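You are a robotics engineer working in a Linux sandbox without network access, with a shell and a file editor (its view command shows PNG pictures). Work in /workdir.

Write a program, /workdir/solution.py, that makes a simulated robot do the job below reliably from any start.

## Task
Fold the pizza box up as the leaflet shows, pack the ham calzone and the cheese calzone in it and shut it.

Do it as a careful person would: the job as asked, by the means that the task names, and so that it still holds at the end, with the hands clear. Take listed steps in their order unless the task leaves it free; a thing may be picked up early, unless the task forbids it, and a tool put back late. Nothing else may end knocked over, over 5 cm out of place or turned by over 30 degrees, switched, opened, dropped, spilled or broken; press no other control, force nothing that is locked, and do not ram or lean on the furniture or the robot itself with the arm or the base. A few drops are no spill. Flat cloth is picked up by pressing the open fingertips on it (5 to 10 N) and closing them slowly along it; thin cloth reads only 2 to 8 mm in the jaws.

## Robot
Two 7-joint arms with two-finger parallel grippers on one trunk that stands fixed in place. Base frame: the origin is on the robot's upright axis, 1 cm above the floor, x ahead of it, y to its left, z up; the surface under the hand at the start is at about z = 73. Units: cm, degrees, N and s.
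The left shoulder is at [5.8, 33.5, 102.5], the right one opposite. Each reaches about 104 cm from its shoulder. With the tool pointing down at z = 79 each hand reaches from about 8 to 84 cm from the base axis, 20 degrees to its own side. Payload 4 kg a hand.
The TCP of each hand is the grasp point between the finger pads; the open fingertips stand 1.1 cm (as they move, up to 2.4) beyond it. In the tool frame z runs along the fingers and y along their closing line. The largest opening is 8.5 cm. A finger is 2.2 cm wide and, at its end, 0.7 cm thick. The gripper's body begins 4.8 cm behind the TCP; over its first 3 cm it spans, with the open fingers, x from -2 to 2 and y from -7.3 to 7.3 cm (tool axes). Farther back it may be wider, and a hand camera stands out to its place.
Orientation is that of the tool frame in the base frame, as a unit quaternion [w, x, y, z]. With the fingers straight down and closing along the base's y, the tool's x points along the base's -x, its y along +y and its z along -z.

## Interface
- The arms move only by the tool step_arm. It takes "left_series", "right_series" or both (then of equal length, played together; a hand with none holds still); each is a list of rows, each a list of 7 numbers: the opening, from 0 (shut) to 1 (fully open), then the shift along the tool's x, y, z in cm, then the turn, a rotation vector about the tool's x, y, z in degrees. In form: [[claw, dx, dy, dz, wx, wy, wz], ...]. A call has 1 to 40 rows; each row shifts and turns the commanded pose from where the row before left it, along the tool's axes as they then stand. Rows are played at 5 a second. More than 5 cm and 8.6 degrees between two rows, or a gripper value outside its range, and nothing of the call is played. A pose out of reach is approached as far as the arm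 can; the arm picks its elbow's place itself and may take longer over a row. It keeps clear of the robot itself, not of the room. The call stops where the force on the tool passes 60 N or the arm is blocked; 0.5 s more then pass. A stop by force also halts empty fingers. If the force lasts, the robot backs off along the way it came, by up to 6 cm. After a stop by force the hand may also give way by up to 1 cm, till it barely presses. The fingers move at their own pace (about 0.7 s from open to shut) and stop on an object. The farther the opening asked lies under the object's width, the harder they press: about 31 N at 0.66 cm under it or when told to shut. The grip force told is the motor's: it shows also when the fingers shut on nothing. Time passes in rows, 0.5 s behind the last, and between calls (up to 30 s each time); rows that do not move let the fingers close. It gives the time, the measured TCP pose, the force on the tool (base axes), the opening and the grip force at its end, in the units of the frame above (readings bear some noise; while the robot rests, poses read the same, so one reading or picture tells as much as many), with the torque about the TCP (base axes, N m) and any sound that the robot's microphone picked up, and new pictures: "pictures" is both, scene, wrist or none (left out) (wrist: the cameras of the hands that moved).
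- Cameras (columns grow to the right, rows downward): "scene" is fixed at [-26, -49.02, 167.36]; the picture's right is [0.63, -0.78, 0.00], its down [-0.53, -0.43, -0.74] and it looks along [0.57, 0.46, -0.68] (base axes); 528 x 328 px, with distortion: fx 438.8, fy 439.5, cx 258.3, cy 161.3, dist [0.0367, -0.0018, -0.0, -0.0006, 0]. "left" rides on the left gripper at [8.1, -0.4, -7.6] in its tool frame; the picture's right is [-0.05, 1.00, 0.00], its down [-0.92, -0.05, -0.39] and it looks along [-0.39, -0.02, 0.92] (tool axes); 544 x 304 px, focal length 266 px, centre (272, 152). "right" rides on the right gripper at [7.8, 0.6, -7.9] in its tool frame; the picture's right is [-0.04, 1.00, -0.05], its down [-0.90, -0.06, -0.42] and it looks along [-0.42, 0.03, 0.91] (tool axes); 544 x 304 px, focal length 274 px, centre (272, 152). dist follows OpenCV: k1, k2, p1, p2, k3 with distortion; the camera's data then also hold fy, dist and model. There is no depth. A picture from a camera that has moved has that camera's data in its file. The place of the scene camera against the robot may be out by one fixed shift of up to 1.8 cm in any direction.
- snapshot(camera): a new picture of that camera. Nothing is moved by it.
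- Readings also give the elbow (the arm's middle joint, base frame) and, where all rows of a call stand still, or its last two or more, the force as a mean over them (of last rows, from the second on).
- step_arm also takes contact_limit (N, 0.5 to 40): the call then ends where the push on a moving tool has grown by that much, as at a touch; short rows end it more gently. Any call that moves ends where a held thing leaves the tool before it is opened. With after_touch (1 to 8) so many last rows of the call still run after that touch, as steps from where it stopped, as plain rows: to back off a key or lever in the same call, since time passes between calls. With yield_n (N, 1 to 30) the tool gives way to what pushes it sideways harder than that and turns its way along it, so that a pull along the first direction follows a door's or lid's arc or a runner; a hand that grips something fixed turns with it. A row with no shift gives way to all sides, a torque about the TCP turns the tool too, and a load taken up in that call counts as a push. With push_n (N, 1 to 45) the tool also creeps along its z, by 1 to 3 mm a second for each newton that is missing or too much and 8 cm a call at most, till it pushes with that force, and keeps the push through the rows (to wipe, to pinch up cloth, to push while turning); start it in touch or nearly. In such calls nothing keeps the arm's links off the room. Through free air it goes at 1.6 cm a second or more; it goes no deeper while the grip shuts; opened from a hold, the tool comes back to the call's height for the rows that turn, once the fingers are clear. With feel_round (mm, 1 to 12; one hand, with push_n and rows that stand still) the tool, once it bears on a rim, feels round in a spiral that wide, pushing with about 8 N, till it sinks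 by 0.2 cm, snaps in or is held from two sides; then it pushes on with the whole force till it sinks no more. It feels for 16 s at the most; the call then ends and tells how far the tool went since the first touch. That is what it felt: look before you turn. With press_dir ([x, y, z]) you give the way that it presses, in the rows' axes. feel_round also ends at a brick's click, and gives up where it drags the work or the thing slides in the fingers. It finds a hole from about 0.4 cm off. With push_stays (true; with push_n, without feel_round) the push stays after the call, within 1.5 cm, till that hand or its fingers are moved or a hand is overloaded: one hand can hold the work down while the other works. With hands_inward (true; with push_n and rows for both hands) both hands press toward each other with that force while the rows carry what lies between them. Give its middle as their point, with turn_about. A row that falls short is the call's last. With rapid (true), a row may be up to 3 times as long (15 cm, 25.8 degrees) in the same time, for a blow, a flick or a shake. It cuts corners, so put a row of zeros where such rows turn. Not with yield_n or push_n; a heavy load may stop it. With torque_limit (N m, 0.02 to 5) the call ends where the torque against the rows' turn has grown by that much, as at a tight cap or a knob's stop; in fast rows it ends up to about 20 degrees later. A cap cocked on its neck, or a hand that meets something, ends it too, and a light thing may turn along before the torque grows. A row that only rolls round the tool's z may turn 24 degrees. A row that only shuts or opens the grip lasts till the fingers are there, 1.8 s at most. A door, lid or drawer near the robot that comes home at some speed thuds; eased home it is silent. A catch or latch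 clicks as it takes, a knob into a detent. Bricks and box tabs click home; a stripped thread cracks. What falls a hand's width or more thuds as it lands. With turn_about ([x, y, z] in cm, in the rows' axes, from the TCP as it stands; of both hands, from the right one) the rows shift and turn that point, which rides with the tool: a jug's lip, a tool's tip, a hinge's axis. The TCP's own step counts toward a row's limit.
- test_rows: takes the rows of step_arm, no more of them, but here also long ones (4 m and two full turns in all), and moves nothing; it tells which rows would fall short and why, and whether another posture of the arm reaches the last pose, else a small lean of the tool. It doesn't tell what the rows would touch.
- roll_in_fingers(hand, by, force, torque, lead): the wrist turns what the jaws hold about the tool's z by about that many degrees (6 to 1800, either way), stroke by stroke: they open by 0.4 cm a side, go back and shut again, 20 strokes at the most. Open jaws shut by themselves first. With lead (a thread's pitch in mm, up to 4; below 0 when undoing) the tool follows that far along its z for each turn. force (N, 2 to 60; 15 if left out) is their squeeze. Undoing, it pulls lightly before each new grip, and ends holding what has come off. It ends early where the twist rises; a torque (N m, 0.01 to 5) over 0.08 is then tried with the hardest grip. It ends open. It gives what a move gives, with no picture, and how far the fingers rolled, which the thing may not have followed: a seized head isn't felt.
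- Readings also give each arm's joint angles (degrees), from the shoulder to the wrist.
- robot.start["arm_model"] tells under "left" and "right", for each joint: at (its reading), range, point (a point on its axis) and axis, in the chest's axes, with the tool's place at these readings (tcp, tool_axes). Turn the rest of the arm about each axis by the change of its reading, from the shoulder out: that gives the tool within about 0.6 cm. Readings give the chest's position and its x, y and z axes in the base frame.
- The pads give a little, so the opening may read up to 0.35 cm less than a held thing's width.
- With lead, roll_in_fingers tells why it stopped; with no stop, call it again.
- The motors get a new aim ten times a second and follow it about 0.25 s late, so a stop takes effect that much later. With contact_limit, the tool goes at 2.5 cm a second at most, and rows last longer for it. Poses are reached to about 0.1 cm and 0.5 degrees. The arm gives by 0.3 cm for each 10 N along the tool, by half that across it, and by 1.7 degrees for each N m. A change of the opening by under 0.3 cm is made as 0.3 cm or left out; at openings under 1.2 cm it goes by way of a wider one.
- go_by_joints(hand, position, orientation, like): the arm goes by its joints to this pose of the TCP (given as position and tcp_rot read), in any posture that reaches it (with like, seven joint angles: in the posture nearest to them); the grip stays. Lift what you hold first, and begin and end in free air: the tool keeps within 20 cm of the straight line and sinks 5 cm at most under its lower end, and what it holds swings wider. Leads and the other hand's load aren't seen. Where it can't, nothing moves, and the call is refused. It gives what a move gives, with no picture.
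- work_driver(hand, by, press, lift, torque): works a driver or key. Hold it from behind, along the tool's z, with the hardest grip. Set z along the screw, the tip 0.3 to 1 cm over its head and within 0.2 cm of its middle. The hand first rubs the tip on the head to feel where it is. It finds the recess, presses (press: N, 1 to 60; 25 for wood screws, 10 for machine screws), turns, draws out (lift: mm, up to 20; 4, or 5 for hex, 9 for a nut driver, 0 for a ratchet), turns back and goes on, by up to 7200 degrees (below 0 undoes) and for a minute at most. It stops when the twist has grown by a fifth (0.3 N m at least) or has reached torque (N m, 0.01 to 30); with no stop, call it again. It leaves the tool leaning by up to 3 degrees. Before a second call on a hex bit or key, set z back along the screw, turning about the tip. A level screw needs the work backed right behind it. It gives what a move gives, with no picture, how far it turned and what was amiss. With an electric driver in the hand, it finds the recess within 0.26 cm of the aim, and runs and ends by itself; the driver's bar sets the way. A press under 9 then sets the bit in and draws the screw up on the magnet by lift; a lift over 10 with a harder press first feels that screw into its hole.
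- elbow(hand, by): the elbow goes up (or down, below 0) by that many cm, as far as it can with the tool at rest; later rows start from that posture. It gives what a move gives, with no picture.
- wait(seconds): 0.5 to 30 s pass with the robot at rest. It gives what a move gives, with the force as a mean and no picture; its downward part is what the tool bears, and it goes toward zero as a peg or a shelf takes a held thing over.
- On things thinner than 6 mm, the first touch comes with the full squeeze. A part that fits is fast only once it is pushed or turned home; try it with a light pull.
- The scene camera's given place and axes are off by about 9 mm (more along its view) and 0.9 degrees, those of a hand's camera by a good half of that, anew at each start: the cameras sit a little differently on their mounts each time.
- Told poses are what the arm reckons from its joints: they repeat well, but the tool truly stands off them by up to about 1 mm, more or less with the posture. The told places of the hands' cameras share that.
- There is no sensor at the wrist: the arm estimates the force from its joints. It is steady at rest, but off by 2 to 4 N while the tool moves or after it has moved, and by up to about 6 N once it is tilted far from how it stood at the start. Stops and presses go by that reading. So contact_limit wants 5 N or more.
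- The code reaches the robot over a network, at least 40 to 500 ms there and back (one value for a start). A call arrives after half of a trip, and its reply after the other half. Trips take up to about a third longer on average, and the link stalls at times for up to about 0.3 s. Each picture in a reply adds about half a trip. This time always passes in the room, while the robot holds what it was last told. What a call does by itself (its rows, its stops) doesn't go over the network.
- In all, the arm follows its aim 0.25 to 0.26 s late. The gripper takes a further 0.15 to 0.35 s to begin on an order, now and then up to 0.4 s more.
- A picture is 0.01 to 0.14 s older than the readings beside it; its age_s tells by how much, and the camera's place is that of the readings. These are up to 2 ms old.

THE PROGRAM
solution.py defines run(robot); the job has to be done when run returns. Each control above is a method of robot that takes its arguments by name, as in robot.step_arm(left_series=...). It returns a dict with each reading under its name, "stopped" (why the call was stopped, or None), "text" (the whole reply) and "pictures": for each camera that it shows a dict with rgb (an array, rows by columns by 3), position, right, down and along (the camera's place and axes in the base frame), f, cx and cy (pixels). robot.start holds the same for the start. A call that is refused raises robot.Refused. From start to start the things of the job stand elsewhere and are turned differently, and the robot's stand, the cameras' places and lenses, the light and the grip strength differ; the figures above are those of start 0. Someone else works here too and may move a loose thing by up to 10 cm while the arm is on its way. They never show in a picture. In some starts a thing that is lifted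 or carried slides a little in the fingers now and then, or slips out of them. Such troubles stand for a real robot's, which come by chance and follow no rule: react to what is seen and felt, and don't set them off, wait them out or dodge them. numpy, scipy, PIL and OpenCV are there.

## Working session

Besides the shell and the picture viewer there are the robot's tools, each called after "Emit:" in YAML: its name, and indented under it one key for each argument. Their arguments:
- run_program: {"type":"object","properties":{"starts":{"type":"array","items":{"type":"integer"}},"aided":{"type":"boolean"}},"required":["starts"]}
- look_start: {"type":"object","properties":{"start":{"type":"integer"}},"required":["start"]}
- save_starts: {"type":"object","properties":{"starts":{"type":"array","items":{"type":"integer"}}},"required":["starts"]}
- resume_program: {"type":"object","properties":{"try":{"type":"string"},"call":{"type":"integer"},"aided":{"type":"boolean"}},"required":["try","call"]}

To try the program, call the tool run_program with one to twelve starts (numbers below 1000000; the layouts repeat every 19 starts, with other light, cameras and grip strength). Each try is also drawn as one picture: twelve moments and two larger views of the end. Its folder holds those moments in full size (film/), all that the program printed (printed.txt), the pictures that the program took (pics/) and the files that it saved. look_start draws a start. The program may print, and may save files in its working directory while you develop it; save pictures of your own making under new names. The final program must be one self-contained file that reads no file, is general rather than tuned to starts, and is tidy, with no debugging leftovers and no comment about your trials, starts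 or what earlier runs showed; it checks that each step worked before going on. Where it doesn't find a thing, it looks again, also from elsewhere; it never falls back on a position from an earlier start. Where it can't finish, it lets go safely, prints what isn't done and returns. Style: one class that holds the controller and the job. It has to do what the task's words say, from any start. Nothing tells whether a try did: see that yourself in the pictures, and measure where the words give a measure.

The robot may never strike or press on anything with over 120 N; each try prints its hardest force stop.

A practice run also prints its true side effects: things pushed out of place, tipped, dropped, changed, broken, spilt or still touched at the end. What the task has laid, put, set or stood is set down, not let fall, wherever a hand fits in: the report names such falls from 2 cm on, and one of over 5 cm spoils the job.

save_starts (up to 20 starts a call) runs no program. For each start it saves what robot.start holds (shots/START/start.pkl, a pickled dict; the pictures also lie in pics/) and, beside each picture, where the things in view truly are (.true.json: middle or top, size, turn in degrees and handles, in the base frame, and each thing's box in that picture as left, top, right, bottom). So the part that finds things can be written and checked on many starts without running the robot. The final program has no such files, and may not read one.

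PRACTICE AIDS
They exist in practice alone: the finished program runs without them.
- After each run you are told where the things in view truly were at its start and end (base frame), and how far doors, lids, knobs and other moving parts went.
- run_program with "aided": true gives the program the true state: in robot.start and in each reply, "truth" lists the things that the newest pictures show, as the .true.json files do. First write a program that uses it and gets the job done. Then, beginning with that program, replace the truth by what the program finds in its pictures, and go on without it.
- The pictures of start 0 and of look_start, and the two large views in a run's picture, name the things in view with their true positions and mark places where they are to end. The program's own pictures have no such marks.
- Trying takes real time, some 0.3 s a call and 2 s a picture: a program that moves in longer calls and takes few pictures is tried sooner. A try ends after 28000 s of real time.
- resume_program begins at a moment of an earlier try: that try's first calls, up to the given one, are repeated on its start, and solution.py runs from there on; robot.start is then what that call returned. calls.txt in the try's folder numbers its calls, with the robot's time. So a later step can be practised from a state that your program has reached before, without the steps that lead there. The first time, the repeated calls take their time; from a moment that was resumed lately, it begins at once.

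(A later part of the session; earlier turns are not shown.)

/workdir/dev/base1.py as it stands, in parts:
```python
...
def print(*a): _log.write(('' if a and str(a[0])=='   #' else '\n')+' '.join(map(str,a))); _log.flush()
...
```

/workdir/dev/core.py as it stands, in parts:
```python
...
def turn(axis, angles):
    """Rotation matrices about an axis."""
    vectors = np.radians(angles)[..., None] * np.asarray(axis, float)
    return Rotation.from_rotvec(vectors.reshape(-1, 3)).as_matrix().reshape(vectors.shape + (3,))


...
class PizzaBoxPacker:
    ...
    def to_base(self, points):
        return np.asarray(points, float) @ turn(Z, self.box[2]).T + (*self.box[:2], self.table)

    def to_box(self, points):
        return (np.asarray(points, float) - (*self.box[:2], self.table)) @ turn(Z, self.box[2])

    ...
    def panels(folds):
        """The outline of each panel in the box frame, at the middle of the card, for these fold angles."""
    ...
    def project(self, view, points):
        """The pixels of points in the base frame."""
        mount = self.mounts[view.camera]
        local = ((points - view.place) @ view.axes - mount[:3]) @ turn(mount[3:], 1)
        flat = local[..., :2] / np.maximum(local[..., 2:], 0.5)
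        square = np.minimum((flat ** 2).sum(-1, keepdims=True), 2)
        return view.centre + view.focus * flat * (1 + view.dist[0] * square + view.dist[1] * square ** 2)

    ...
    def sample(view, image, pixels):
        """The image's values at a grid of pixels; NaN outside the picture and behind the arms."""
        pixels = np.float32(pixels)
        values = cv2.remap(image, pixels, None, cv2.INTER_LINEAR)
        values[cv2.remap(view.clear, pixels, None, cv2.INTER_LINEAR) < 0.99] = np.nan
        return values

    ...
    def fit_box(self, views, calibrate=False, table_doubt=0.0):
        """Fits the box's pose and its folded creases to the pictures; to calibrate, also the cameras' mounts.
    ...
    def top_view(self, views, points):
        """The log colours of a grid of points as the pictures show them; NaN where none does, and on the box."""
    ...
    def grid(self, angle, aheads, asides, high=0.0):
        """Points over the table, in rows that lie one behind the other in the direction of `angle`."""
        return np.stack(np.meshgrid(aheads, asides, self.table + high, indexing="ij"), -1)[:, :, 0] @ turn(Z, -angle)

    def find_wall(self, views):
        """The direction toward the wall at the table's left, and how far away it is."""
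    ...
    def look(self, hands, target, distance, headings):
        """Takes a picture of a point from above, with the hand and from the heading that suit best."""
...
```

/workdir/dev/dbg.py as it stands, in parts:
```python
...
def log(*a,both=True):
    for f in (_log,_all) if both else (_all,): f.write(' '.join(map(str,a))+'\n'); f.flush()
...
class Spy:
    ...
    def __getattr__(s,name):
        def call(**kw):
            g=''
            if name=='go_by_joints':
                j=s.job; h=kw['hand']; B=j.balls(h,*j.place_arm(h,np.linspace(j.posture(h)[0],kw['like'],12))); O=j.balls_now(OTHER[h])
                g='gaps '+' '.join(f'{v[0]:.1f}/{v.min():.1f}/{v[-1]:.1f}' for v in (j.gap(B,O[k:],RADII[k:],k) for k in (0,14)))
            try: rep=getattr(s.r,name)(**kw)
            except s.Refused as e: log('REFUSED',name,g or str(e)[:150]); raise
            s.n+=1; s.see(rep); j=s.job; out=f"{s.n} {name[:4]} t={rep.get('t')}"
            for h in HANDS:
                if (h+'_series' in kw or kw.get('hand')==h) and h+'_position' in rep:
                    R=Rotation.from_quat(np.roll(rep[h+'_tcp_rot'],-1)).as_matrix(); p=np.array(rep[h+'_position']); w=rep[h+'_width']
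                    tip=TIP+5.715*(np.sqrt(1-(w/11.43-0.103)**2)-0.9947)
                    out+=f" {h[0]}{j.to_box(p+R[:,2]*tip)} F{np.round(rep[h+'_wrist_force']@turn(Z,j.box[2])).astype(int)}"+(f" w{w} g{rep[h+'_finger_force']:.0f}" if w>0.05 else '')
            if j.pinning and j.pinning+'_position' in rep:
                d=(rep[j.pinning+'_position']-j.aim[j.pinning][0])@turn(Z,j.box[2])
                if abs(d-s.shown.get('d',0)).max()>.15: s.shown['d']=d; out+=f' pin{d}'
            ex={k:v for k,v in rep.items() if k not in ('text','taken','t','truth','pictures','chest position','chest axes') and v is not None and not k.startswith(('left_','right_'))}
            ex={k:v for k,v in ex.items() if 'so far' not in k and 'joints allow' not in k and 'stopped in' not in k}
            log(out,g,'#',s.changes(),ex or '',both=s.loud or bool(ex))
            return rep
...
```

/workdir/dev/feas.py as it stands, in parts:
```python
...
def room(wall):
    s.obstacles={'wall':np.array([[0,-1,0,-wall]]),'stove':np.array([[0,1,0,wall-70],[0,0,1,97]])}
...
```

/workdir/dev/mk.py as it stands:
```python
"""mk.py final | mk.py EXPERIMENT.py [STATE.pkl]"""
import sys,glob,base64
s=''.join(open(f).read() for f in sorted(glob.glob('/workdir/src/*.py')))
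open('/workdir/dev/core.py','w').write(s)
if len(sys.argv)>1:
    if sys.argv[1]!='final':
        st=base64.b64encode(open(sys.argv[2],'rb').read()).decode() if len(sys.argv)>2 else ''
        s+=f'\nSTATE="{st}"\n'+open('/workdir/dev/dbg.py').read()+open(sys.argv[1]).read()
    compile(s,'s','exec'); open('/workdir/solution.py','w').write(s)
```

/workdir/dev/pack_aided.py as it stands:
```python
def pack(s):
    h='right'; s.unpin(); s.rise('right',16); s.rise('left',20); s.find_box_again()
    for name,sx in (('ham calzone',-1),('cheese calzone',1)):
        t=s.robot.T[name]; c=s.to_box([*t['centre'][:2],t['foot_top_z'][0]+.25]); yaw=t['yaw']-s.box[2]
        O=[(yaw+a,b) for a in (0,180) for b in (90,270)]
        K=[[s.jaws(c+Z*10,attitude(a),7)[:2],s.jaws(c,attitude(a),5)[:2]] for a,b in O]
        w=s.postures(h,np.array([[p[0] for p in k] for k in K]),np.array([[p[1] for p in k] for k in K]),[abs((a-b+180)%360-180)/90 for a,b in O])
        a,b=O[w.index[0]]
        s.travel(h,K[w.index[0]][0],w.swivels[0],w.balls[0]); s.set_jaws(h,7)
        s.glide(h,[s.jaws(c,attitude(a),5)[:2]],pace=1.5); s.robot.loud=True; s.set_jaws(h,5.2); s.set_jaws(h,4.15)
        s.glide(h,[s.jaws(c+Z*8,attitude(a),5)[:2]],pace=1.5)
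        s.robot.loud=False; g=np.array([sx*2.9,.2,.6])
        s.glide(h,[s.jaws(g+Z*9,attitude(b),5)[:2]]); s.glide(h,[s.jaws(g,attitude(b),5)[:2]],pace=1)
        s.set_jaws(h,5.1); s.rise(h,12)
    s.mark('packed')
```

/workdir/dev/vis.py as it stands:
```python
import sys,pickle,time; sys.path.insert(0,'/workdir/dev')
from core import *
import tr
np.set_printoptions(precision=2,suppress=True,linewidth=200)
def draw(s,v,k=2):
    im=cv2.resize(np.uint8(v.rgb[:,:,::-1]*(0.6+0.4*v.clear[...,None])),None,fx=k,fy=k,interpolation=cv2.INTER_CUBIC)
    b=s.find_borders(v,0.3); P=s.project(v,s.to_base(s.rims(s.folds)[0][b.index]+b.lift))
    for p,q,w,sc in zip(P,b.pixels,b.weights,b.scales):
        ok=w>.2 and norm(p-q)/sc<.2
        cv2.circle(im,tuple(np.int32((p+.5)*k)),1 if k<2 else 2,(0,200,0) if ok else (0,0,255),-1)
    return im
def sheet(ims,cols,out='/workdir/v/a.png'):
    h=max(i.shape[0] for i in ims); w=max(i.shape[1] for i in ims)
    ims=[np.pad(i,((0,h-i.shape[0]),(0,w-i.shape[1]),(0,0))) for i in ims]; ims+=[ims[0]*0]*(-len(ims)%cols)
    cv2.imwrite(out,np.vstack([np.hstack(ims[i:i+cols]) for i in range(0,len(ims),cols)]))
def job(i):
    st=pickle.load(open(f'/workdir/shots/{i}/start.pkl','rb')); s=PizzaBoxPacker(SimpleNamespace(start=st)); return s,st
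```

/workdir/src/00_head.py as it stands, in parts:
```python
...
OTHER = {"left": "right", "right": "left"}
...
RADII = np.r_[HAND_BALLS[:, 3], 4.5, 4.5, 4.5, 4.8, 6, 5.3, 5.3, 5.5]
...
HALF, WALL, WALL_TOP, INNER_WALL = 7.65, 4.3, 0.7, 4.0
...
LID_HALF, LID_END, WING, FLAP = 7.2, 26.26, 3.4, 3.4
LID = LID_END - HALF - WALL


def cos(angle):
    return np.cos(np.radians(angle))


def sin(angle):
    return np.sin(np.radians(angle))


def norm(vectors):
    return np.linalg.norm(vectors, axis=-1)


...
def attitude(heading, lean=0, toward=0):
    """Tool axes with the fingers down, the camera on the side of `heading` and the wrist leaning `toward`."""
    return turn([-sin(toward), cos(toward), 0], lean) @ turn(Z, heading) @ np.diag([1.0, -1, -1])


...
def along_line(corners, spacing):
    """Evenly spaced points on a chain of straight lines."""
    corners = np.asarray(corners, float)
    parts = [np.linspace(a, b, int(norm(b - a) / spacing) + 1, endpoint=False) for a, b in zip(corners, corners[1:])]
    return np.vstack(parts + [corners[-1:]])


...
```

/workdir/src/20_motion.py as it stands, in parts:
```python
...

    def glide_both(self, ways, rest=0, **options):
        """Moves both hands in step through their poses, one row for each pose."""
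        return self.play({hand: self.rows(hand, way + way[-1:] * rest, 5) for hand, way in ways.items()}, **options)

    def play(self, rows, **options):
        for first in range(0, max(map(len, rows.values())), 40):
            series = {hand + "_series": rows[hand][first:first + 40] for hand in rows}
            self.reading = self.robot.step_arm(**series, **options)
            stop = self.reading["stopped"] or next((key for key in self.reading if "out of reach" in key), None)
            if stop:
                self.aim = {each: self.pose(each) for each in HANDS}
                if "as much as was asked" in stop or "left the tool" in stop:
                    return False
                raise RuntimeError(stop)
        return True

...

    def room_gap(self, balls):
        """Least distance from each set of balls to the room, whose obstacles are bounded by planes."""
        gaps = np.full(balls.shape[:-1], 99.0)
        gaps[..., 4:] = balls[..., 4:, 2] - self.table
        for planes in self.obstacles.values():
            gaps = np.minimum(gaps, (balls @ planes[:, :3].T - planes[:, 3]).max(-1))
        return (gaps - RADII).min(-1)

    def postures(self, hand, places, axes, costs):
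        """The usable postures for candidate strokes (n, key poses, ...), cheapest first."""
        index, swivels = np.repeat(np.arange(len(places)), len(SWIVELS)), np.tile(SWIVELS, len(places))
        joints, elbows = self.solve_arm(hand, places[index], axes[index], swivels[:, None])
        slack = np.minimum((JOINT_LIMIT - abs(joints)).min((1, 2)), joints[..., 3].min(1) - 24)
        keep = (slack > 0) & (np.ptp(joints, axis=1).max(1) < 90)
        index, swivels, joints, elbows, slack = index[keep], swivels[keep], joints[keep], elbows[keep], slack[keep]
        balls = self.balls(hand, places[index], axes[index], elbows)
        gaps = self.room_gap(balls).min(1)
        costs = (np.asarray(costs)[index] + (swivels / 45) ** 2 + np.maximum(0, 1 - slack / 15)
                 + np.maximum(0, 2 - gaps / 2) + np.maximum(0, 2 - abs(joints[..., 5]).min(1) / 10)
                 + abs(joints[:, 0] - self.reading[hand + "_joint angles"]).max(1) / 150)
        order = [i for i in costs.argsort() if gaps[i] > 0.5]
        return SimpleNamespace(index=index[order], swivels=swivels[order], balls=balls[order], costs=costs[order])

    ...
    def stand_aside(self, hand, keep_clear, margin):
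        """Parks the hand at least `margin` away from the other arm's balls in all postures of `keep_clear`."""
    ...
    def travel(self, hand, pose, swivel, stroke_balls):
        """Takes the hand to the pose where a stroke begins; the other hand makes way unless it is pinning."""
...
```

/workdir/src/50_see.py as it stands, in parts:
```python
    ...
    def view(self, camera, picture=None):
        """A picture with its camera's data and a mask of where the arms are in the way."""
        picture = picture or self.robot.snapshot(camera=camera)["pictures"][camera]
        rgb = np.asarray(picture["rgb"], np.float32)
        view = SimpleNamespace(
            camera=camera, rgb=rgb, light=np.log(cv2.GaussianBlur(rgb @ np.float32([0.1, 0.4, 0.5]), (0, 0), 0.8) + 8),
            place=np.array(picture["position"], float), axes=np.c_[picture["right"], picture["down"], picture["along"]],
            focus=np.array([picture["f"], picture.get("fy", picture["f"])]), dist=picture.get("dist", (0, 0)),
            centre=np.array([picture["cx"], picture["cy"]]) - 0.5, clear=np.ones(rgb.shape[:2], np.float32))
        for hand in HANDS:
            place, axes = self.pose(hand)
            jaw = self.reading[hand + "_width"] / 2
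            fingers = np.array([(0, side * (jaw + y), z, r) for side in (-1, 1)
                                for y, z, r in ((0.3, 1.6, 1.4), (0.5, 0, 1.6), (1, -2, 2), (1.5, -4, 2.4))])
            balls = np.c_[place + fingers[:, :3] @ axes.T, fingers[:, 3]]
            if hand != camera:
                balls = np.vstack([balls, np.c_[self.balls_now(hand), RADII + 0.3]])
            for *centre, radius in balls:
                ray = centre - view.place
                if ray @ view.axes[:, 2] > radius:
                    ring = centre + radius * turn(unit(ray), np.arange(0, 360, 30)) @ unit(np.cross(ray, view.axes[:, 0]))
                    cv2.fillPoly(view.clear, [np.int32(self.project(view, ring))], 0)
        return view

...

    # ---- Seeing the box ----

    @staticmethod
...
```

```bash
cd /workdir; for d in $(ls -dt runs/* | head -12); do echo $d $(cat $d/log.txt); done
```

```text
runs/050_start12 == end call 18 t=54.4 box[ 54.7 13.2 -97.8]
runs/050_start2 == end call 18 t=49.9 box[ 58.2 17.4 -109. ]
runs/050_start5 == end call 17 t=48.0 box[57.4 16.2 1.6]
runs/050_start11 == end call 16 t=39.4 box[ 55.9 26.1 -96.7]
runs/050_start0 == end call 20 t=55.9 box[ 42.9 13.1 -129. ]
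runs/050_start4 1 step t=5.2 l[-12.9 20.9 23.7] F[0 0 0] # piz[68.7 12.4 74.7 25. 0. ] ham[ 62.6 -11.3 76.9 115. 0. ] che[ 70.9 -16. 76.9 75. 0. ] {'head pan, tilt': [0.9, 49.6]} 2 go_b t=7.8 l[-10.5 2.6 37.2] F[0 2 1] gaps 37.3/22.7/22.7 39.8/24.4/24.4 # {'head pan, tilt': [0.9, 49.6]} 4 go_b t=22.2 l[-3.4 6.1 22.2] F[ 0 1 -1] gaps 22.7/18.6/26.7 24.4/23.5/26.8 # {'head pan, tilt': [0.9, 49.6]} 6 go_b t=27.5 l[-6.7 -2.9 36.2] F[0 0 2] gaps 26.8/19.6/19.6 26.8/20.7/20.7 # {'head pan, tilt': [0.9, 49.6]} 8 step t=29.9 r[-32.7 -24.7 30.3] F[2 2 0] # {'head pan, tilt': [0.9, 49.6]} 9 go_b t=32.8 l[-11.6 28.3 33.6] F[0 0 0] gaps 19.6/19.6/44.2 20.6/20.6/46.8 # {'head pan, tilt': [0.9, 49.6]} 10 go_b t=38.3 r[-8. 3.2 23.4] F[ 1 1 -1] gaps 44.2/12.6/12.6 46.9/22.3/22.3 # {'head pan, tilt': [0.9, 49.6]} 12 go_b t=40.5 r[-15.5 -22.4 19.1] F[1 3 0] gaps 12.6/12.6/35.6 22.2/22.2/40.0 # {'head pan, tilt': [0.9, 49.6]} 14 go_b t=42.2 r[-15.5 -22.5 24.1] F[1 1 0] gaps 35.6/35.1/35.1 40.0/39.2/39.2 # {'head pan, tilt': [0.9, 49.6]} 15 go_b t=44.5 r[-31.8 -35.1 33.6] F[ 0 2 -2] gaps 35.2/35.2/51.1 39.3/39.3/54.8 # {'head pan, tilt': [0.9, 49.6]} 16 go_b t=47.2 l[-14.3 -15.8 23.4] F[0 1 2] gaps 51.2/13.3/13.3 55.6/25.5/25.5 # {'head pan, tilt': [0.9, 49.6]} == end call 17 t=47.2 box[68.3 12.1 24.5]
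runs/050_start10 == end call 17 t=48.3 box[ 50.1 10.7 -59. ]
runs/050_start15 == end call 18 t=46.6 box[ 61.5 25.1 -48.4]
runs/050_start13 == end call 17 t=50.5 box[ 56.1 14.2 -101.6]
runs/050_start9 == end call 18 t=52.5 box[60.5 14.5 9. ]
runs/050_start7 == end call 19 t=45.4 box[40.3 20.7 7.6]
runs/050_start1 == end call 17 t=36.1 box[ 62.9 30.3 -72.3]
```

```bash
cd /workdir && sed -i "s/'chest position','chest axes')/'chest position','chest axes','head pan, tilt')/" dev/dbg.py && cat > dev/sv.py <<'E'
from vis import *
import glob,os
def runs(): return sorted(glob.glob('/workdir/runs/049_*')+glob.glob('/workdir/runs/050_*'),key=lambda d:int(d.split('start')[1]))
def load(d):
    i=int(d.split('start')[1]); s,st=job(i); V,T,B=pickle.load(open(d+'/views.pkl','rb'))
    for v in V: v.rgb=np.float32(v.rgb)
    if os.path.exists(d+'/cal.pkl'): s.box,s.table,s.mounts=pickle.load(open(d+'/cal.pkl','rb'))
    return i,s,V,T,B
if __name__=='__main__':
  for d in runs():
    i,s,V,T,B=load(d); S=pickle.load(open(glob.glob(d+'/state*.pkl')[0],'rb')); s.box,s.table,s.mounts=S['box'],S['table'],S['mounts']
    z=np.mean([T[k]['pivot'][2] for k in T if 'pivot' in T[k]]+[T['pizza box']['centre'][2]])-.15
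    r=s.fit_box(V[:2]+V[3:7],True,1.0); print(i,np.array(r),s.box-B,'dz %.2f'%(s.table-z),T['pizza box']['foot_top_z'][0],'%.2f'%s.table,s.mounts['left'],s.mounts['right'])
    pickle.dump((s.box,s.table,s.mounts),open(d+'/cal.pkl','wb'))
E
cd dev && python3 sv.py && cat > /tmp/t.py <<'E'
import sys; sys.path.insert(0,'/workdir/dev')
from sv import *
ims=[]
for d in runs():
    i,s,V,T,B=load(d); W=[V[3],V[5],V[0]]; sc,a,far=s.find_wall(W); bx=(s.box*(1,1,0)@turn(Z,a-90))[0]
    G=s.grid(a-90,np.arange(bx+55,bx-30,-.25),np.arange(far+6,far-82,-.25))
    im=np.uint8(np.clip((np.nan_to_num(s.top_view(W,G),nan=5.5)-2)*72,0,255))[:,:,::-1].copy()
    for y in (24,24+272): im[::6,y]=(0,0,255)
    cv2.putText(im,f'{i} {a} {far:.1f}',(5,15),0,.5,(255,0,0),1); ims.append(im)
sheet(ims,5)
E
python3 /tmp/t.py
```

```text
0 [0.96 0.03] [ 0.15 -0.14  0.03] dz 0.39 73.0 73.44 [-0.13  0.24  1.1   0.25 -0.29  0.21] [ 0.35 -0.07 -0.16  0.76  0.1   0.37]
1 [0.95 0.03] [-0.19  0.08  0.26] dz 0.43 73.2 73.68 [ 0.54  0.1  -0.01 -0.19  0.19 -0.13] [-0.07  0.07 -0.02 -0.06 -0.53 -0.95]
2 [0.95 0.03] [ 0.11 -0.   -0.17] dz 0.17 74.5 74.72 [-0.16  0.02  0.09  0.43 -0.09  0.52] [-0.02  0.24 -0.02  0.11  0.66 -0.34]
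3 [0.94 0.03] [-0.03 -0.04  0.39] dz 0.18 73.7 73.83 [-0.2   0.45  0.05 -0.16  0.14  0.41] [-0.64  0.1  -0.57  0.05  0.17  0.11]
4 [0.97 0.04] [-0.21 -0.04 -0.02] dz 0.84 74.6 75.39 [ 0.05  0.11 -0.88 -0.07  0.46  0.25] [ 0.04  0.7   0.46 -0.03 -0.34 -0.06]
5 [0.97 0.04] [-0.04 -0.01  0.05] dz 0.47 74.7 75.12 [ 0.23  0.45  0.45 -0.1  -0.31  0.45] [ 0.06  0.14 -0.61  0.08 -0.02  0.2 ]
7 [0.96 0.02] [ 0.03 -0.02 -0.31] dz 0.42 73.1 73.47 [ 0.05 -0.32 -1.42 -0.1   0.19 -0.14] [ 0.8  -0.6   0.15 -0.22  0.62  0.1 ]
9 [0.96 0.04] [-0.11 -0.01 -0.21] dz 0.49 73.2 73.64 [-0.42  0.21 -0.44  0.16  0.1   0.34] [ 0.08 -0.08 -0.23  0.29  0.11 -0.27]
10 [0.97 0.04] [-0.16 -0.13  0.42] dz 0.42 73.5 73.97 [ 0.26 -0.76  0.48  0.4  -0.04  0.37] [ 0.25  0.76 -0.68  0.07  0.68 -1.1 ]
11 [0.95 0.03] [ 0.09  0.05 -0.15] dz -0.05 73.2 73.10 [-0.02 -0.09 -0.22 -0.08 -0.17  0.29] [ 0.17  0.09 -1.07  0.59  0.12 -0.01]
12 [0.98 0.03] [ 0.06 -0.16 -0.09] dz 0.35 74.9 75.30 [-0.58 -0.36  0.7   0.26 -0.29  0.09] [ 0.05  0.32 -1.09  0.3   0.32  0.01]
13 [0.94 0.03] [ 0.07 -0.06 -0.04] dz 0.52 73.3 73.77 [ 0.22  0.82 -0.32 -0.54  1.05  0.5 ] [ 0.13  0.2   0.51  0.21 -0.04 -0.27]
14 [0.97 0.03] [ 0.03 -0.04  0.13] dz -0.29 74.7 74.46 [-0.24 -0.   -0.09  0.48  0.04 -0.14] [-0.11  0.43  0.36  0.09  0.09  0.03]
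15 [0.97 0.03] [-0.06  0.01  0.26] dz 0.16 73.2 73.41 [-0.32  0.03  0.17 -0.34  0.16 -0.07] [-1.22 -0.15 -0.13  0.53  0.05 -1.02]
```

View /workdir/v/a.png

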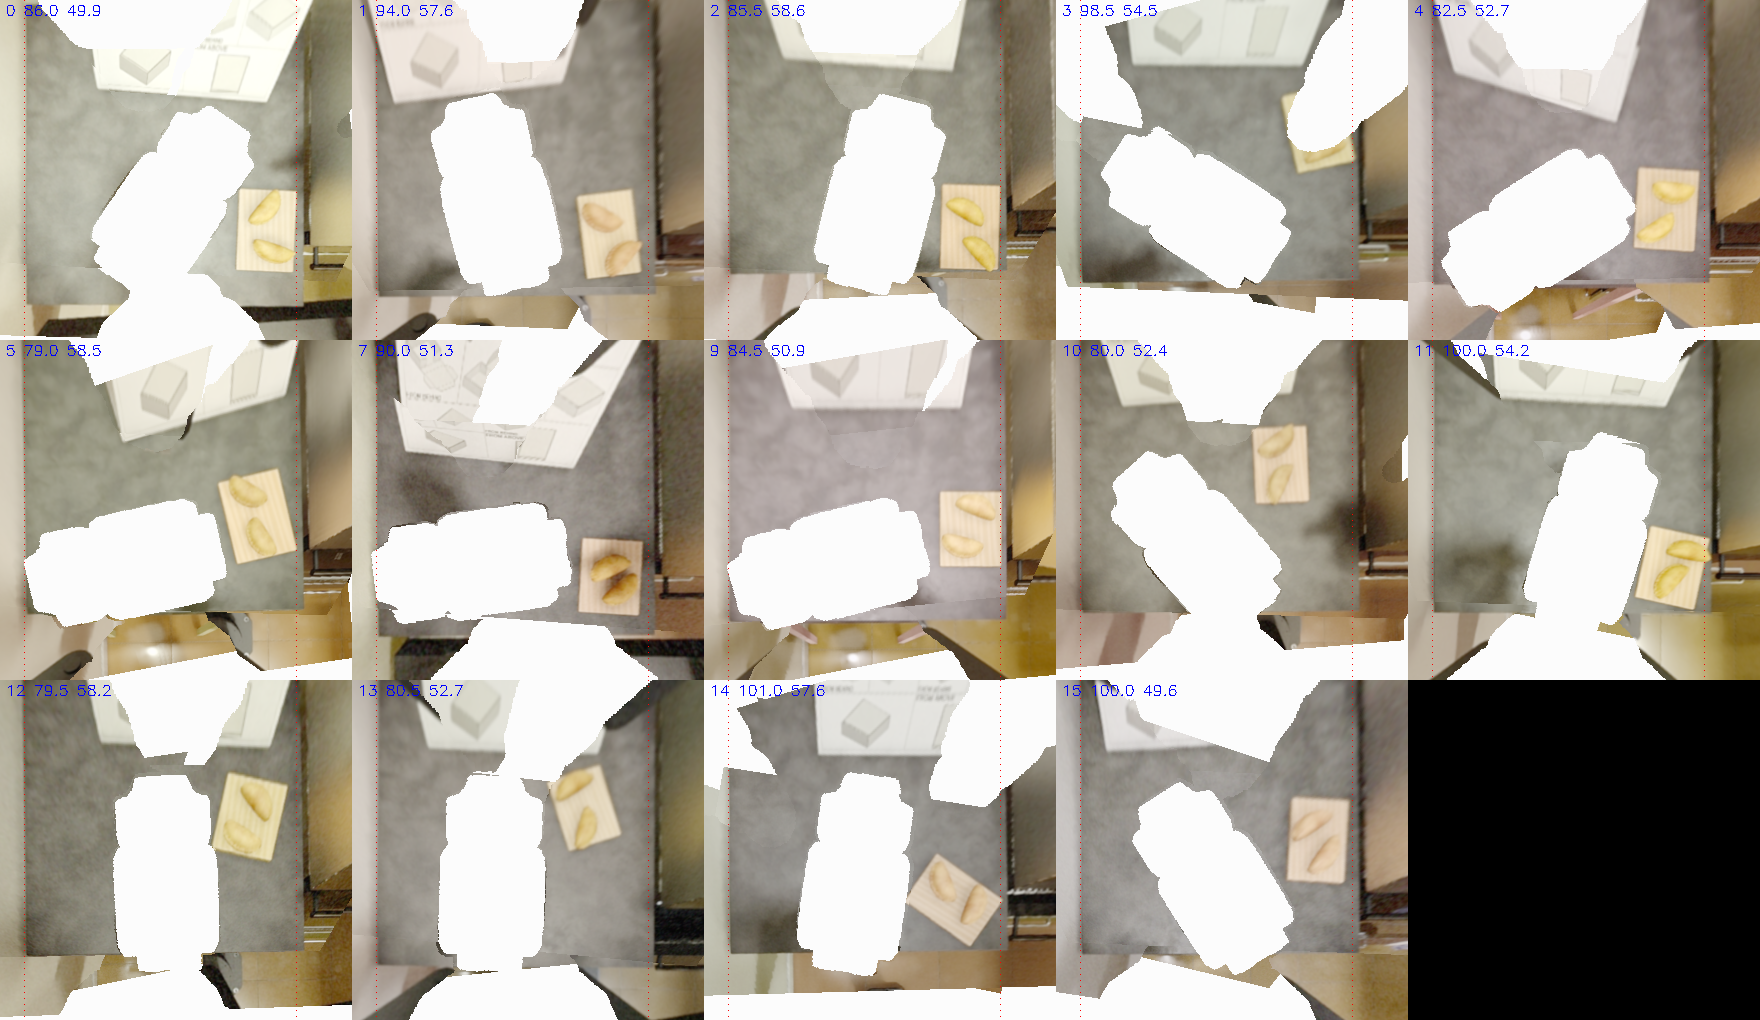

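```bash
cd /workdir && cat > /tmp/t.py <<'E'
import sys; sys.path.insert(0,'/workdir/dev')
from sv import *
ims=[];acc=[]
for d in runs():
    i,s,V,T,B=load(d)
    for k in ('ham calzone','cheese calzone'):
        t=T[k]; u=np.arange(-7,7,.05); G=np.stack(np.meshgrid(u,u[50:-50],0),-1)[:,:,0]@turn(Z,-t['yaw'])+[*t['centre'][:2],t['foot_top_z'][0]+.6+s.table-T['pizza box']['foot_top_z'][0]]
        v=V[7]; im=s.sample(v,v.rgb,s.project(v,G)); acc.append(im); im=np.uint8(np.nan_to_num(im))[:,:,::-1].copy(); cv2.putText(im,f'{i}{k[0]}',(5,15),0,.5,(255,0,0),1); ims.append(im)
m=np.uint8(np.nanmean(acc,0))[:,:,::-1].copy(); m[10::20,::20]=(255,0,0); ims.append(m)
sheet(ims,6)
E
python3 /tmp/t.py
```

```text
(no output)
```

View /workdir/v/a.png

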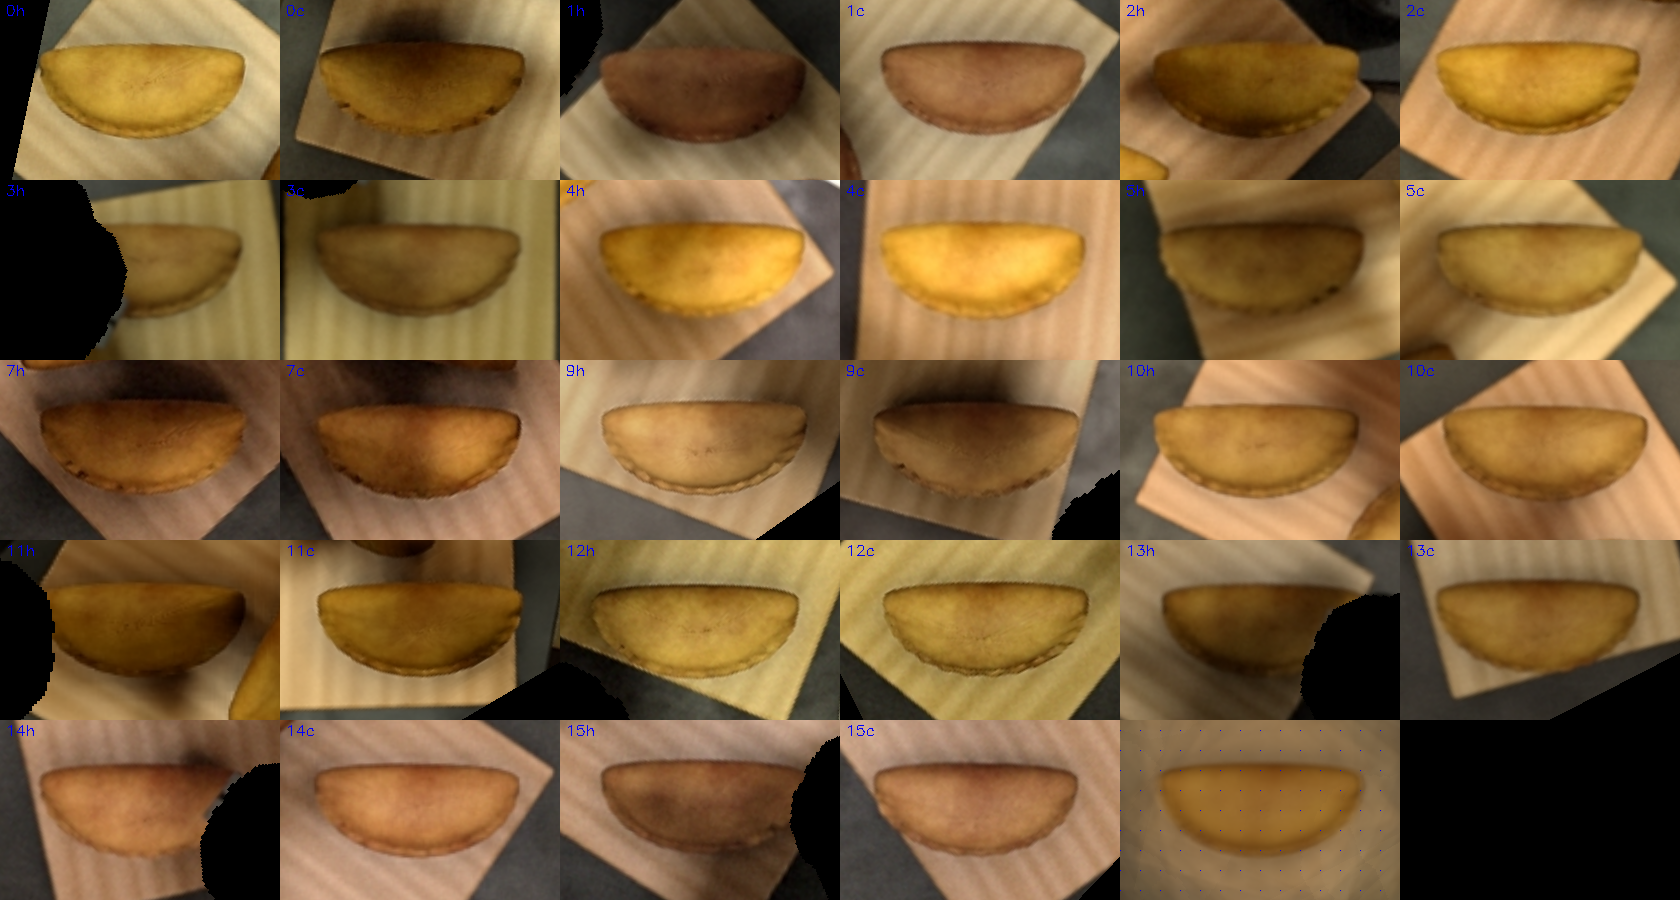

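```bash
cd /workdir && ls runs/048_start8 && for r in 037 048; do f=$(ls runs/${r}_start8/*.py 2>/dev/null | head -1); [ -n "$f" ] && sed -n '/^def main/,$p' $f | cut -c1-260; done; grep -v go_b runs/037_start8/all.txt | head -14 | cut -c1-200; cut -c1-170 runs/048_start8/all.txt | head -30
```

```text
all.txt
calls.txt
film
film.png
log.txt
pics
printed.txt
solution.py
state249.pkl
state265.pkl
def main(robot):
    s=Aided(robot); s.room8(); h=s.h; o=OTHER[h]; p,R=s.aim[o]
    s.aim={k:s.pose(k) for k in HANDS}; s.opening[h]=4; s.robot.n=128; s.unpin()
    s.reading=s.robot.step_arm(**{o+'_series':s.rows(o,[(s.aim[o][0]+Z,s.aim[o][1]),(p+Z*8,R)],3)})
    s.rise(h); s.snap('scene',h,o); s.find_box_again(); s.folds.update(front=90,top=90,inner=90); s.mark('locked')
    for sx in(-1,1): s.raise_wing(sx); s.snap(); s.mark('wing')
    s.raise_flap(); s.snap('scene',h,o); s.mark('flap')
def main(robot):
    self=s=Aided(robot); box=s.box; s.room8(); s.box=box
    hand='left'; axes=turn(Z,-box[2])@s.aim[hand][1]
    def on_flap(back, lid, flap, far, rim, shift=(0, 0, 0)):
        point = self.on_lid(back, lid, LID + far * cos(flap) + CARD / 2 * sin(flap), far * sin(flap) - CARD / 2 * cos(flap))
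        return self.finger(point + shift, axes, rim * Y)
    for d in (2.0,1.1):
        s.robot.loud=False
        tuck = [(90, lid, flap, d, 1, (0, ahead, 0)) for lid, flap, ahead in ((50, 60, -0.4), (56, 72, -0.1), (63, 86, 0.1), (72, 104, 0.2), (80 if d>2 else 89-4*d, 100, 0.2))]
        s.glide(hand,[on_flap(*k) for k in tuck[:3]],pace=.4); s.robot.loud=True
        for k in tuck[3:]: s.glide(hand,[on_flap(*k)],pace=.4)
        s.mark('tucked'); s.snap('right')
        p,R=s.aim[hand]; y=turn(Z,box[2])@Y
        for o in (.2,.4,.6,.8,1.0,1.4,2): s.glide(hand,[(p-y*o,R)],pace=.1,rest=2)
        s.robot.wait(seconds=5)
        if s.robot.T['lid']['now']>78: break
        s.glide(hand,[(p-y*5,R),(p-y*5+Z*18,R)])
        q=s.aim['right']; s.glide('right',[(q[0]+y*12,q[1])])
        s.glide(hand,[on_flap(50,40,60,2,-1,Z*3),on_flap(50,40,60,2,-1),on_flap(72,45,60,1.5,1),on_flap(90,50,60,1.1,1)],pace=.8)
        s.glide('right',[(q[0]+y,q[1])]); s.glide('right',[q],pace=.5)
    self.glide(hand, [self.finger((0, y, z), axes, Y) for y, z in ((-8.5, 9), (-3.5, 9))], pace=0.8)
    self.glide(hand, [self.finger((0, -3.8, 4.3), axes, Y)], pace=0.4, rest=5)
    q=s.aim['right']; s.glide('right',[(q[0]+y*2,q[1])])
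    for each in HANDS: self.rise(each, 14)
    s.robot.wait(seconds=30); s.snap(); s.mark('end')
129 step t=279.7 l[ 4.7 -6.2  4.5] F[-1  3 32]  # LS=90 RS=90 LFE=90 LBE=82 RBE=82 FW=90 WT=95 IW=86 piz[ 39.2  12.   74.8 -89.    0. ] ham[ 53.9  -9.2  77.  110.    0. ] che[  43.9  -10.2   77.  -165
130 step t=280.7 l[ 4.7 -6.3  4.5] F[2 2 8]  #  
131 step t=281.7 l[ 4.6 -6.5  5.4] F[ 0 -1  0]  # WT=93 
132 step t=285.7 l[0.5 2.9 8.8] F[0 0 0]  #  
133 step t=286.9 r[ 0.  -7.3  8.2] F[ 0  2 -3] w4.04 g0  #  
134 snap t=None  #  
135 snap t=None  #  
136 snap t=None  #  
== locked call 136 t=286.9 box[ 39.1  12.1 -88.9] LS=90 RS=90 LFE=90 RFE=90? LBE=82 RBE=82 FW=89 WT=93 IW=86
137 step t=288.9 r[ 0.  -7.2  8. ] F[ 0  2 -2]  #  
141 step t=297.7 r[ 2.8 19.7  1.6] F[0 1 1]  #  
142 step t=299.4 r[ 2.8 19.7  0.6] F[ 10 -12  36]  #  
143 step t=301.0 r[ 2.8 19.7  0.6] F[ 2 -4 42]  #  
145 step t=305.2 l[-12.6  20.1   0.9] F[2 0 0]  #  
247 step t=536.6 l[ 0.  -7.2  9.2] F[-2 -2  3]  # LS=90 RS=90 LBE=90 RBE=90 FW=89 WT=93 IW=86 BW=90 LID=61 LW=88 RW=87 FL=99 piz[ 38.   12.5  74.8 -84.    0. ] ham[  38. 
248 step t=538.6 l[ 0.  -7.2  6.8] F[ 1 -4  2]  # BW=87 LID=73 FL=110 
249 step t=540.4 l[ 0.  -7.7  4.6] F[ 0 -6  2]  # LID=83 FL=101 
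== tucked call 249 t=540.4 box[ 38.3  12.6 -84. ] LS=90 RS=90 LFE=90? RFE=90? LBE=89 RBE=89 FW=89 WT=93 IW=86 BW=86 LID=83 LW=88 RW=87 FL=101
250 snap t=None  #  
251 step t=542.1 l[-0.  -7.8  4.6] F[ 0 -4  2]  #  
252 step t=543.5 l[-0.  -7.9  4.6] F[-1 -3  1]  # piz[ 37.8  12.5  74.8 -84.    0. ] 
253 step t=545.0 l[-0.1 -8.1  4.6] F[ 0 -2  1]  # FL=98 ham[  37.8   14.8   76.2 -179.     0. ] che[  37.9    9.    76.2 -178.     0. ] 
254 step t=546.7 l[ 0.  -8.2  4.6] F[-1 -1  0]  # FL=94 
255 step t=548.1 l[ 0.  -8.4  4.6] F[ 0 -1  0]  # FL=90 
256 step t=549.9 l[-0.  -8.8  4.6] F[-1  1  0]  #  
257 step t=552.2 l[ 0.  -9.5  4.6] F[0 0 0]  #  
258 wait t=557.8  #  
259 step t=561.0 l[-0.  -4.6  8.9] F[ 1 -1  0]  #  
260 step t=564.9 l[ 0.  -4.9  4.2] F[0 1 2]  # LID=95 FL=85 
261 step t=565.7 r[-0.  10.4  3.1] F[ 0 -1 -1]  #  
262 step t=567.2 l[ 0.  -5.  13.9] F[0 0 0]  #  
263 step t=568.8 r[ 0.  10.4 14.1] F[-1  2  0]  #  
264 wait t=599.4  #  
265 snap t=None  #  
== end call 265 t=568.8 box[ 38.3  12.6 -84. ] LS=90 RS=90 LFE=90? RFE=90? LBE=89? RBE=89? FW=89 WT=93 IW=86? BW=87 LID=95 LW=88 RW=88 FL=85
```

```bash
cd /workdir && cat > src/60_room.py <<'E'

    # ---- Seeing the room and the food ----

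    def grid(self, origin, angle, aheads, asides, high=0.0):
        """Points over the table, in rows that lie one behind the other in the direction of `angle`."""
        points = np.stack(np.meshgrid(aheads, asides, self.table + high, indexing="ij"), -1)[:, :, 0]
        return points @ turn(Z, -angle) + (*origin[:2], 0)

    def colours(self, view, grid, hide_box=False):
        """The logarithms of the colours at a grid of points; NaN where they are not seen."""
        image = view.colour.copy()
        for outline in self.panels(self.folds).values() if hide_box else ():
            corners = [np.int32(self.project(view, self.to_base(outline)))]
            cv2.polylines(cv2.fillPoly(image, corners, [np.nan] * 3), corners, True, [np.nan] * 3, 8)
        return self.sample(view, image, self.project(view, grid))

    def find_edge(self, views, angles, aheads, asides, changes):
        """The line on the table, within a span from the box, beyond which the colour changes most in one of some ways.

        Returns the direction across it and the plane whose normal points back from it to the box.
        """
        best, aheads = (-np.inf,), np.arange(*aheads, 0.25)
        for angle in angles:
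            grid = self.grid(self.box, angle, aheads, np.arange(*asides))
            colours = np.hstack([self.colours(view, grid, hide_box=True) for view in views])
            colours[np.tile(self.distance(grid, "food") < 1, len(views))] = np.nan
            rises = np.nansum(np.clip((colours[4:] - colours[:-4]) @ np.transpose(changes), -0.3, 0.3), 1).max(1)
            best = max(best, (rises.max(), angle, aheads[rises.argmax() + 2]))
        strength, angle, far = best
        if strength < 2:
            raise RuntimeError("the room round the box cannot be made out")
        return angle, -np.array([cos(angle), sin(angle), 0, far + self.box[:2] @ (cos(angle), sin(angle))])

    def find_room(self, views):
        """Finds the wall on the left, the stove on the right, the table's front edge and the leaflet at its back."""
        left, wall = self.find_edge(views, np.arange(65, 115, 0.5), (8, 60), (-40, 20), [BRIGHTER])
        to_wall = self.box[:2] @ wall[:2] - wall[3]
        self.obstacles["wall"] = np.array([wall])
        _, stove = self.find_edge(views, [left - 180], (55 - to_wall, 85 - to_wall), (-10, 35), [-BRIGHTER])
        to_stove = self.box[:2] @ stove[:2] - stove[3]
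        _, front = self.find_edge(views, [left + 90], (4, 30), (-to_wall, to_stove), [-BRIGHTER, 2 * WARMER])
        self.table_edges = np.array([wall, stove, front])
        self.obstacles["stove"] = np.array([stove, -front + (0, 0, 0, 3), (*Z, self.table + STOVE_HEIGHT)])
        self.obstacles["pots"] = np.array([stove - (0, 0, 0, 3), -front - (0, 0, 0, 25), (*Z, self.table + POT_HEIGHT)])
        self.find_food(views)
        ahead, foot = self.find_edge(views, np.arange(-115, -65) + left, (12, 55), (3 - to_stove, to_wall - 3), [BRIGHTER])
        face = turn(Z, ahead) @ (-cos(LEAFLET_LEAN), 0, sin(LEAFLET_LEAN))
        self.obstacles["leaflet"] = np.array([(*face, face @ (foot[:3] * foot[3] + Z * self.table)),
                                              (*Z, self.table + LEAFLET_HEIGHT)])

    def warmth(self, view, grid):
        """By how much each point of a grid is more golden than the table and the card."""
        around = self.grid(self.box, 0, np.arange(-70.0, 70), np.arange(-70.0, 70))
        on_table = (around @ self.table_edges[:, :3].T > self.table_edges[:, 3]).all(-1)
        return self.colours(view, grid) @ WARMER - np.nanpercentile(self.colours(view, around)[on_table] @ WARMER, 30)

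    def find_food(self, views):
        """Finds the golden patches on the table, which are the board and the calzones, and makes obstacles of them."""
        grid = self.grid(self.box, 0, np.arange(-45, 45, 0.4), np.arange(-70, 60, 0.4), BOARD)
        warmth = np.array([self.warmth(view, grid) for view in views])
        golden = ((warmth > 0.3).sum(0) > (warmth < 0.3).sum(0)) & (abs(self.to_box(grid)[..., :2]).max(-1) > HALF)
        golden &= (grid @ self.table_edges[:, :3].T > self.table_edges[:, 3] + (1.5, 0, 0.5)).all(-1)
        golden = cv2.morphologyEx(np.uint8(golden), cv2.MORPH_OPEN, np.ones((6, 6)))
        self.obstacles = {name: planes for name, planes in self.obstacles.items() if "food" not in name}
        self.patches = []
        for contour in cv2.findContours(golden, cv2.RETR_EXTERNAL, cv2.CHAIN_APPROX_SIMPLE)[0]:
            middle, size, angle = cv2.minAreaRect(np.float32(grid[contour[:, 0, 1], contour[:, 0, 0], :2]))
            normals = turn(Z, angle + np.arange(0, 360, 90)) @ X
            sides = np.c_[normals, normals[:, :2] @ middle + np.tile(size, 2) / 2]
            name = f"food {len(self.patches)}" + " on the board" * (np.prod(size) > 150)
            self.obstacles[name] = np.vstack([sides, (*Z, self.table + BOARD + CALZONE_HEIGHT)])
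            self.patches.append(np.array([*middle, self.table + BOARD]))

    def find_calzones(self, view, middle, reach, foot):
        """The calzones that a picture shows round a place, `foot` above the table, by their half-moon outline."""
        steps = np.arange(-reach - 6, reach + 6, 0.12)
        grid = self.grid(middle, 0, steps, steps, foot + 0.6)
        slopes = np.stack(np.gradient(self.colours(view, grid), 0.12, axis=(0, 1)), -1)
        across = np.tanh([norm(slopes @ (cos(angle), sin(angle))) * 2 for angle in range(0, 180, 10)])
        edges = np.float32(np.nan_to_num(across - np.roll(across, 9, 0), nan=0.2))
        outline = along_line(CALZONE, 0.6)[:-1]
        tangents = np.roll(outline, -1, 0) - np.roll(outline, 1, 0)
        normals = np.degrees(np.arctan2(tangents[:, 1], tangents[:, 0])) + 90
        size, yaws = len(steps) - 100, np.arange(0, 360, 3)
        scores = np.zeros((len(yaws), size, size), np.float32)
        for score, yaw in zip(scores, yaws):
            for (i, j, _), normal in zip(np.int32(outline @ turn(Z, -yaw) / 0.12 + 50.5), normals + yaw):
                score += edges[round(normal / 10) % 18, i:i + size, j:j + size] / len(outline)
        grid, found = grid[50:-50, 50:-50], []
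        scores *= ~(self.warmth(view, grid) < 0.3)
        while scores.max() > 0.3:
            k, i, j = np.unravel_index(scores.argmax(), scores.shape)
            found.append(SimpleNamespace(place=grid[i, j] - Z * 0.6, yaw=yaws[k], score=scores.max()))
            scores *= norm(grid - grid[i, j]) > 4
        return found
E
python3 - <<'E'
p='/workdir/src/00_head.py'; s=open(p).read()
s=s.replace('''LID = LID_END - HALF - WALL
''','''LID = LID_END - HALF - WALL

# The other things: heights that the arms keep above, a calzone's outline and changes of colour that mark edges.
STOVE_HEIGHT, POT_HEIGHT, LEAFLET_HEIGHT, LEAFLET_LEAN, BOARD, CALZONE_HEIGHT = 23, 43, 27, 15, 1.0, 2.5
CALZONE = np.c_[[0, 2.5, 4.7, 5.1, 4.7, 3.6, 1.95, 0, -1.95, -3.6, -4.7, -5.1, -4.7, -2.5, 0],
                [-2.35, -2.3, -2.05, -1.5, 0, 1.2, 2.05, 2.35, 2.05, 1.2, 0, -1.5, -2.05, -2.3, -2.35], np.zeros(15)]
BRIGHTER, WARMER = np.array([0.2, 0.4, 0.4]), np.array([1.0, 0, -1])
''')
open(p,'w').write(s)
p='/workdir/src/20_motion.py'; s=open(p).read()
a=s.index('    def room_gap'); b=s.index('    def postures')
s=s[:a]+'''    def distance(self, points, kind=""):
        """How far each point is from the nearest obstacle of a kind; obstacles are bounded by planes."""
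        gaps = np.full(points.shape[:-1], 99.0)
        for name, planes in self.obstacles.items():
            if kind in name:
                gaps = np.minimum(gaps, (points @ planes[:, :3].T - planes[:, 3]).max(-1))
        return gaps

    def room_gap(self, balls):
        """Least distance from each set of an arm's balls to the room. Only the fingers may come near the table."""
        return np.minimum((self.distance(balls) - RADII).min(-1), (balls[..., 2] - self.table - RADII)[..., 4:].min(-1))

'''+s[b:]
a=s.index('    def glide_both'); b=s.index('    def play')
s=s[:a]+s[b:]
open(p,'w').write(s)
p='/workdir/src/50_see.py'; s=open(p).read()
s=s.replace('''        view = SimpleNamespace(
            camera=camera, rgb=rgb, light=np.log(cv2.GaussianBlur(rgb @ np.float32([0.1, 0.4, 0.5]), (0, 0), 0.8) + 8),''','''        colour = np.log(cv2.GaussianBlur(rgb, (0, 0), 0.8) + 8)
        view = SimpleNamespace(
            camera=camera, colour=colour, light=colour @ np.float32(BRIGHTER),''')
s=s.replace('''    # ---- Seeing the box ----
''','''    def look(self, hands, target, distance, headings=range(0, 360, 30)):
        """Takes a picture of a point from above, with the hand and from the heading that suit best."""
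        options = []
        for hand in hands:
            eye, gaze = self.cameras[hand]
            axes = np.array([attitude(heading, lean, toward) for heading in headings
                             for lean, toward in [(0, 0), *product((12, 24, 36), range(0, 360, 45))]])
            places = target - axes @ (eye + gaze * distance)
            found = self.postures(hand, places[:, None], axes[:, None], 12 * (1 + (axes @ gaze)[:, 2]))
            options += [(cost, hand, (places[i], axes[i]), swivel, balls) for i, swivel, balls, cost
                        in zip(found.index[:1], found.swivels, found.balls, found.costs)]
        if not options:
            raise RuntimeError("no hand can look at the work")
        _, hand, pose, swivel, balls = min(options, key=lambda option: option[0])
        self.stand_aside(OTHER[hand], np.vstack([balls, balls + target - pose[0]]), 9)
        self.travel(hand, pose, swivel, balls)
        return self.view(hand)

    # ---- Seeing the box ----
''')
open(p,'w').write(s)
p='/workdir/dev/sv.py'; s=open(p).read()
s=s.replace("v.rgb=np.float32(v.rgb)","v.rgb=np.float32(v.rgb); v.colour=np.log(cv2.GaussianBlur(v.rgb,(0,0),.8)+8)")
open(p,'w').write(s)
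p='/workdir/dev/vis.py'; s=open(p).read()
s=s.replace("v.rgb[:,:,::-1]","np.clip(np.exp(np.float32(v.colour))-8,0,255)[:,:,::-1]")
open(p,'w').write(s)
E
python3 dev/mk.py; cat > /tmp/t.py <<'E'
import sys; sys.path.insert(0,'/workdir/dev')
from sv import *
ims=[]
for d in runs():
    i,s,V,T,B=load(d); W=V[3:6]; t=time.time(); s.find_room(W); t=time.time()-t
    w,r,f=s.table_edges; a=np.degrees(np.arctan2(f[1],f[0])); tw=s.box[:2]@w[:2]-w[3]
    G=s.grid(s.box,a,np.arange(50,-30,-.3),np.arange(tw+6,tw-78,-.3)); c=np.full(G.shape,np.nan)
    for v in W: c=np.where(np.isnan(c),s.colours(v,G),c)
    im=np.uint8(np.clip((np.nan_to_num(c,nan=5.5)-2)*72,0,255))[:,:,::-1].copy()
    im[abs(s.distance(G))<.16]=(0,0,255); im[abs(G@f[:3]-f[3])<.16]=(255,0,0); cv2.putText(im,f'{i}',(5,15),0,.5,(255,0,0),1); ims.append(im)
    out=f'{i} w{-w[3]-r[3]:.1f} {t:.1f}s {len(s.patches)}'
    for v in V[7:9]:
        out+=' |'
        for c in s.find_calzones(v,s.patches[0],12,1):
            k=min(('ham calzone','cheese calzone'),key=lambda k:norm(c.place[:2]-T[k]['centre'][:2]))
            out+=f" {c.score:.2f}({norm(c.place[:2]-T[k]['centre'][:2]):.1f},{(c.yaw-T[k]['yaw']+180)%360-180:.0f})"
    print(out); pickle.dump({k:s.__dict__[k] for k in ('obstacles','table_edges','patches')},open(d+'/room.pkl','wb'))
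sheet(ims,5)
E
python3 /tmp/t.py
```

```text
Traceback (most recent call last):
  File "/tmp/t.py", line 5, in <module>
    i,s,V,T,B=load(d); W=V[3:6]; t=time.time(); s.find_room(W); t=time.time()-t
                                                ~~~~~~~~~~~^^^
  File "/workdir/dev/core.py", line 939, in find_room
    self.find_food(views)
    ~~~~~~~~~~~~~~^^^^^^^
  File "/workdir/dev/core.py", line 964, in find_food
    name = f"food {len(self.patches)}" + " on the board" * (np.prod(size) > 150)
                                         ~~~~~~~~~~~~~~~~^~~~~~~~~~~~~~~~~~~~~~~
TypeError: can't multiply sequence by non-int of type 'numpy.bool'
```

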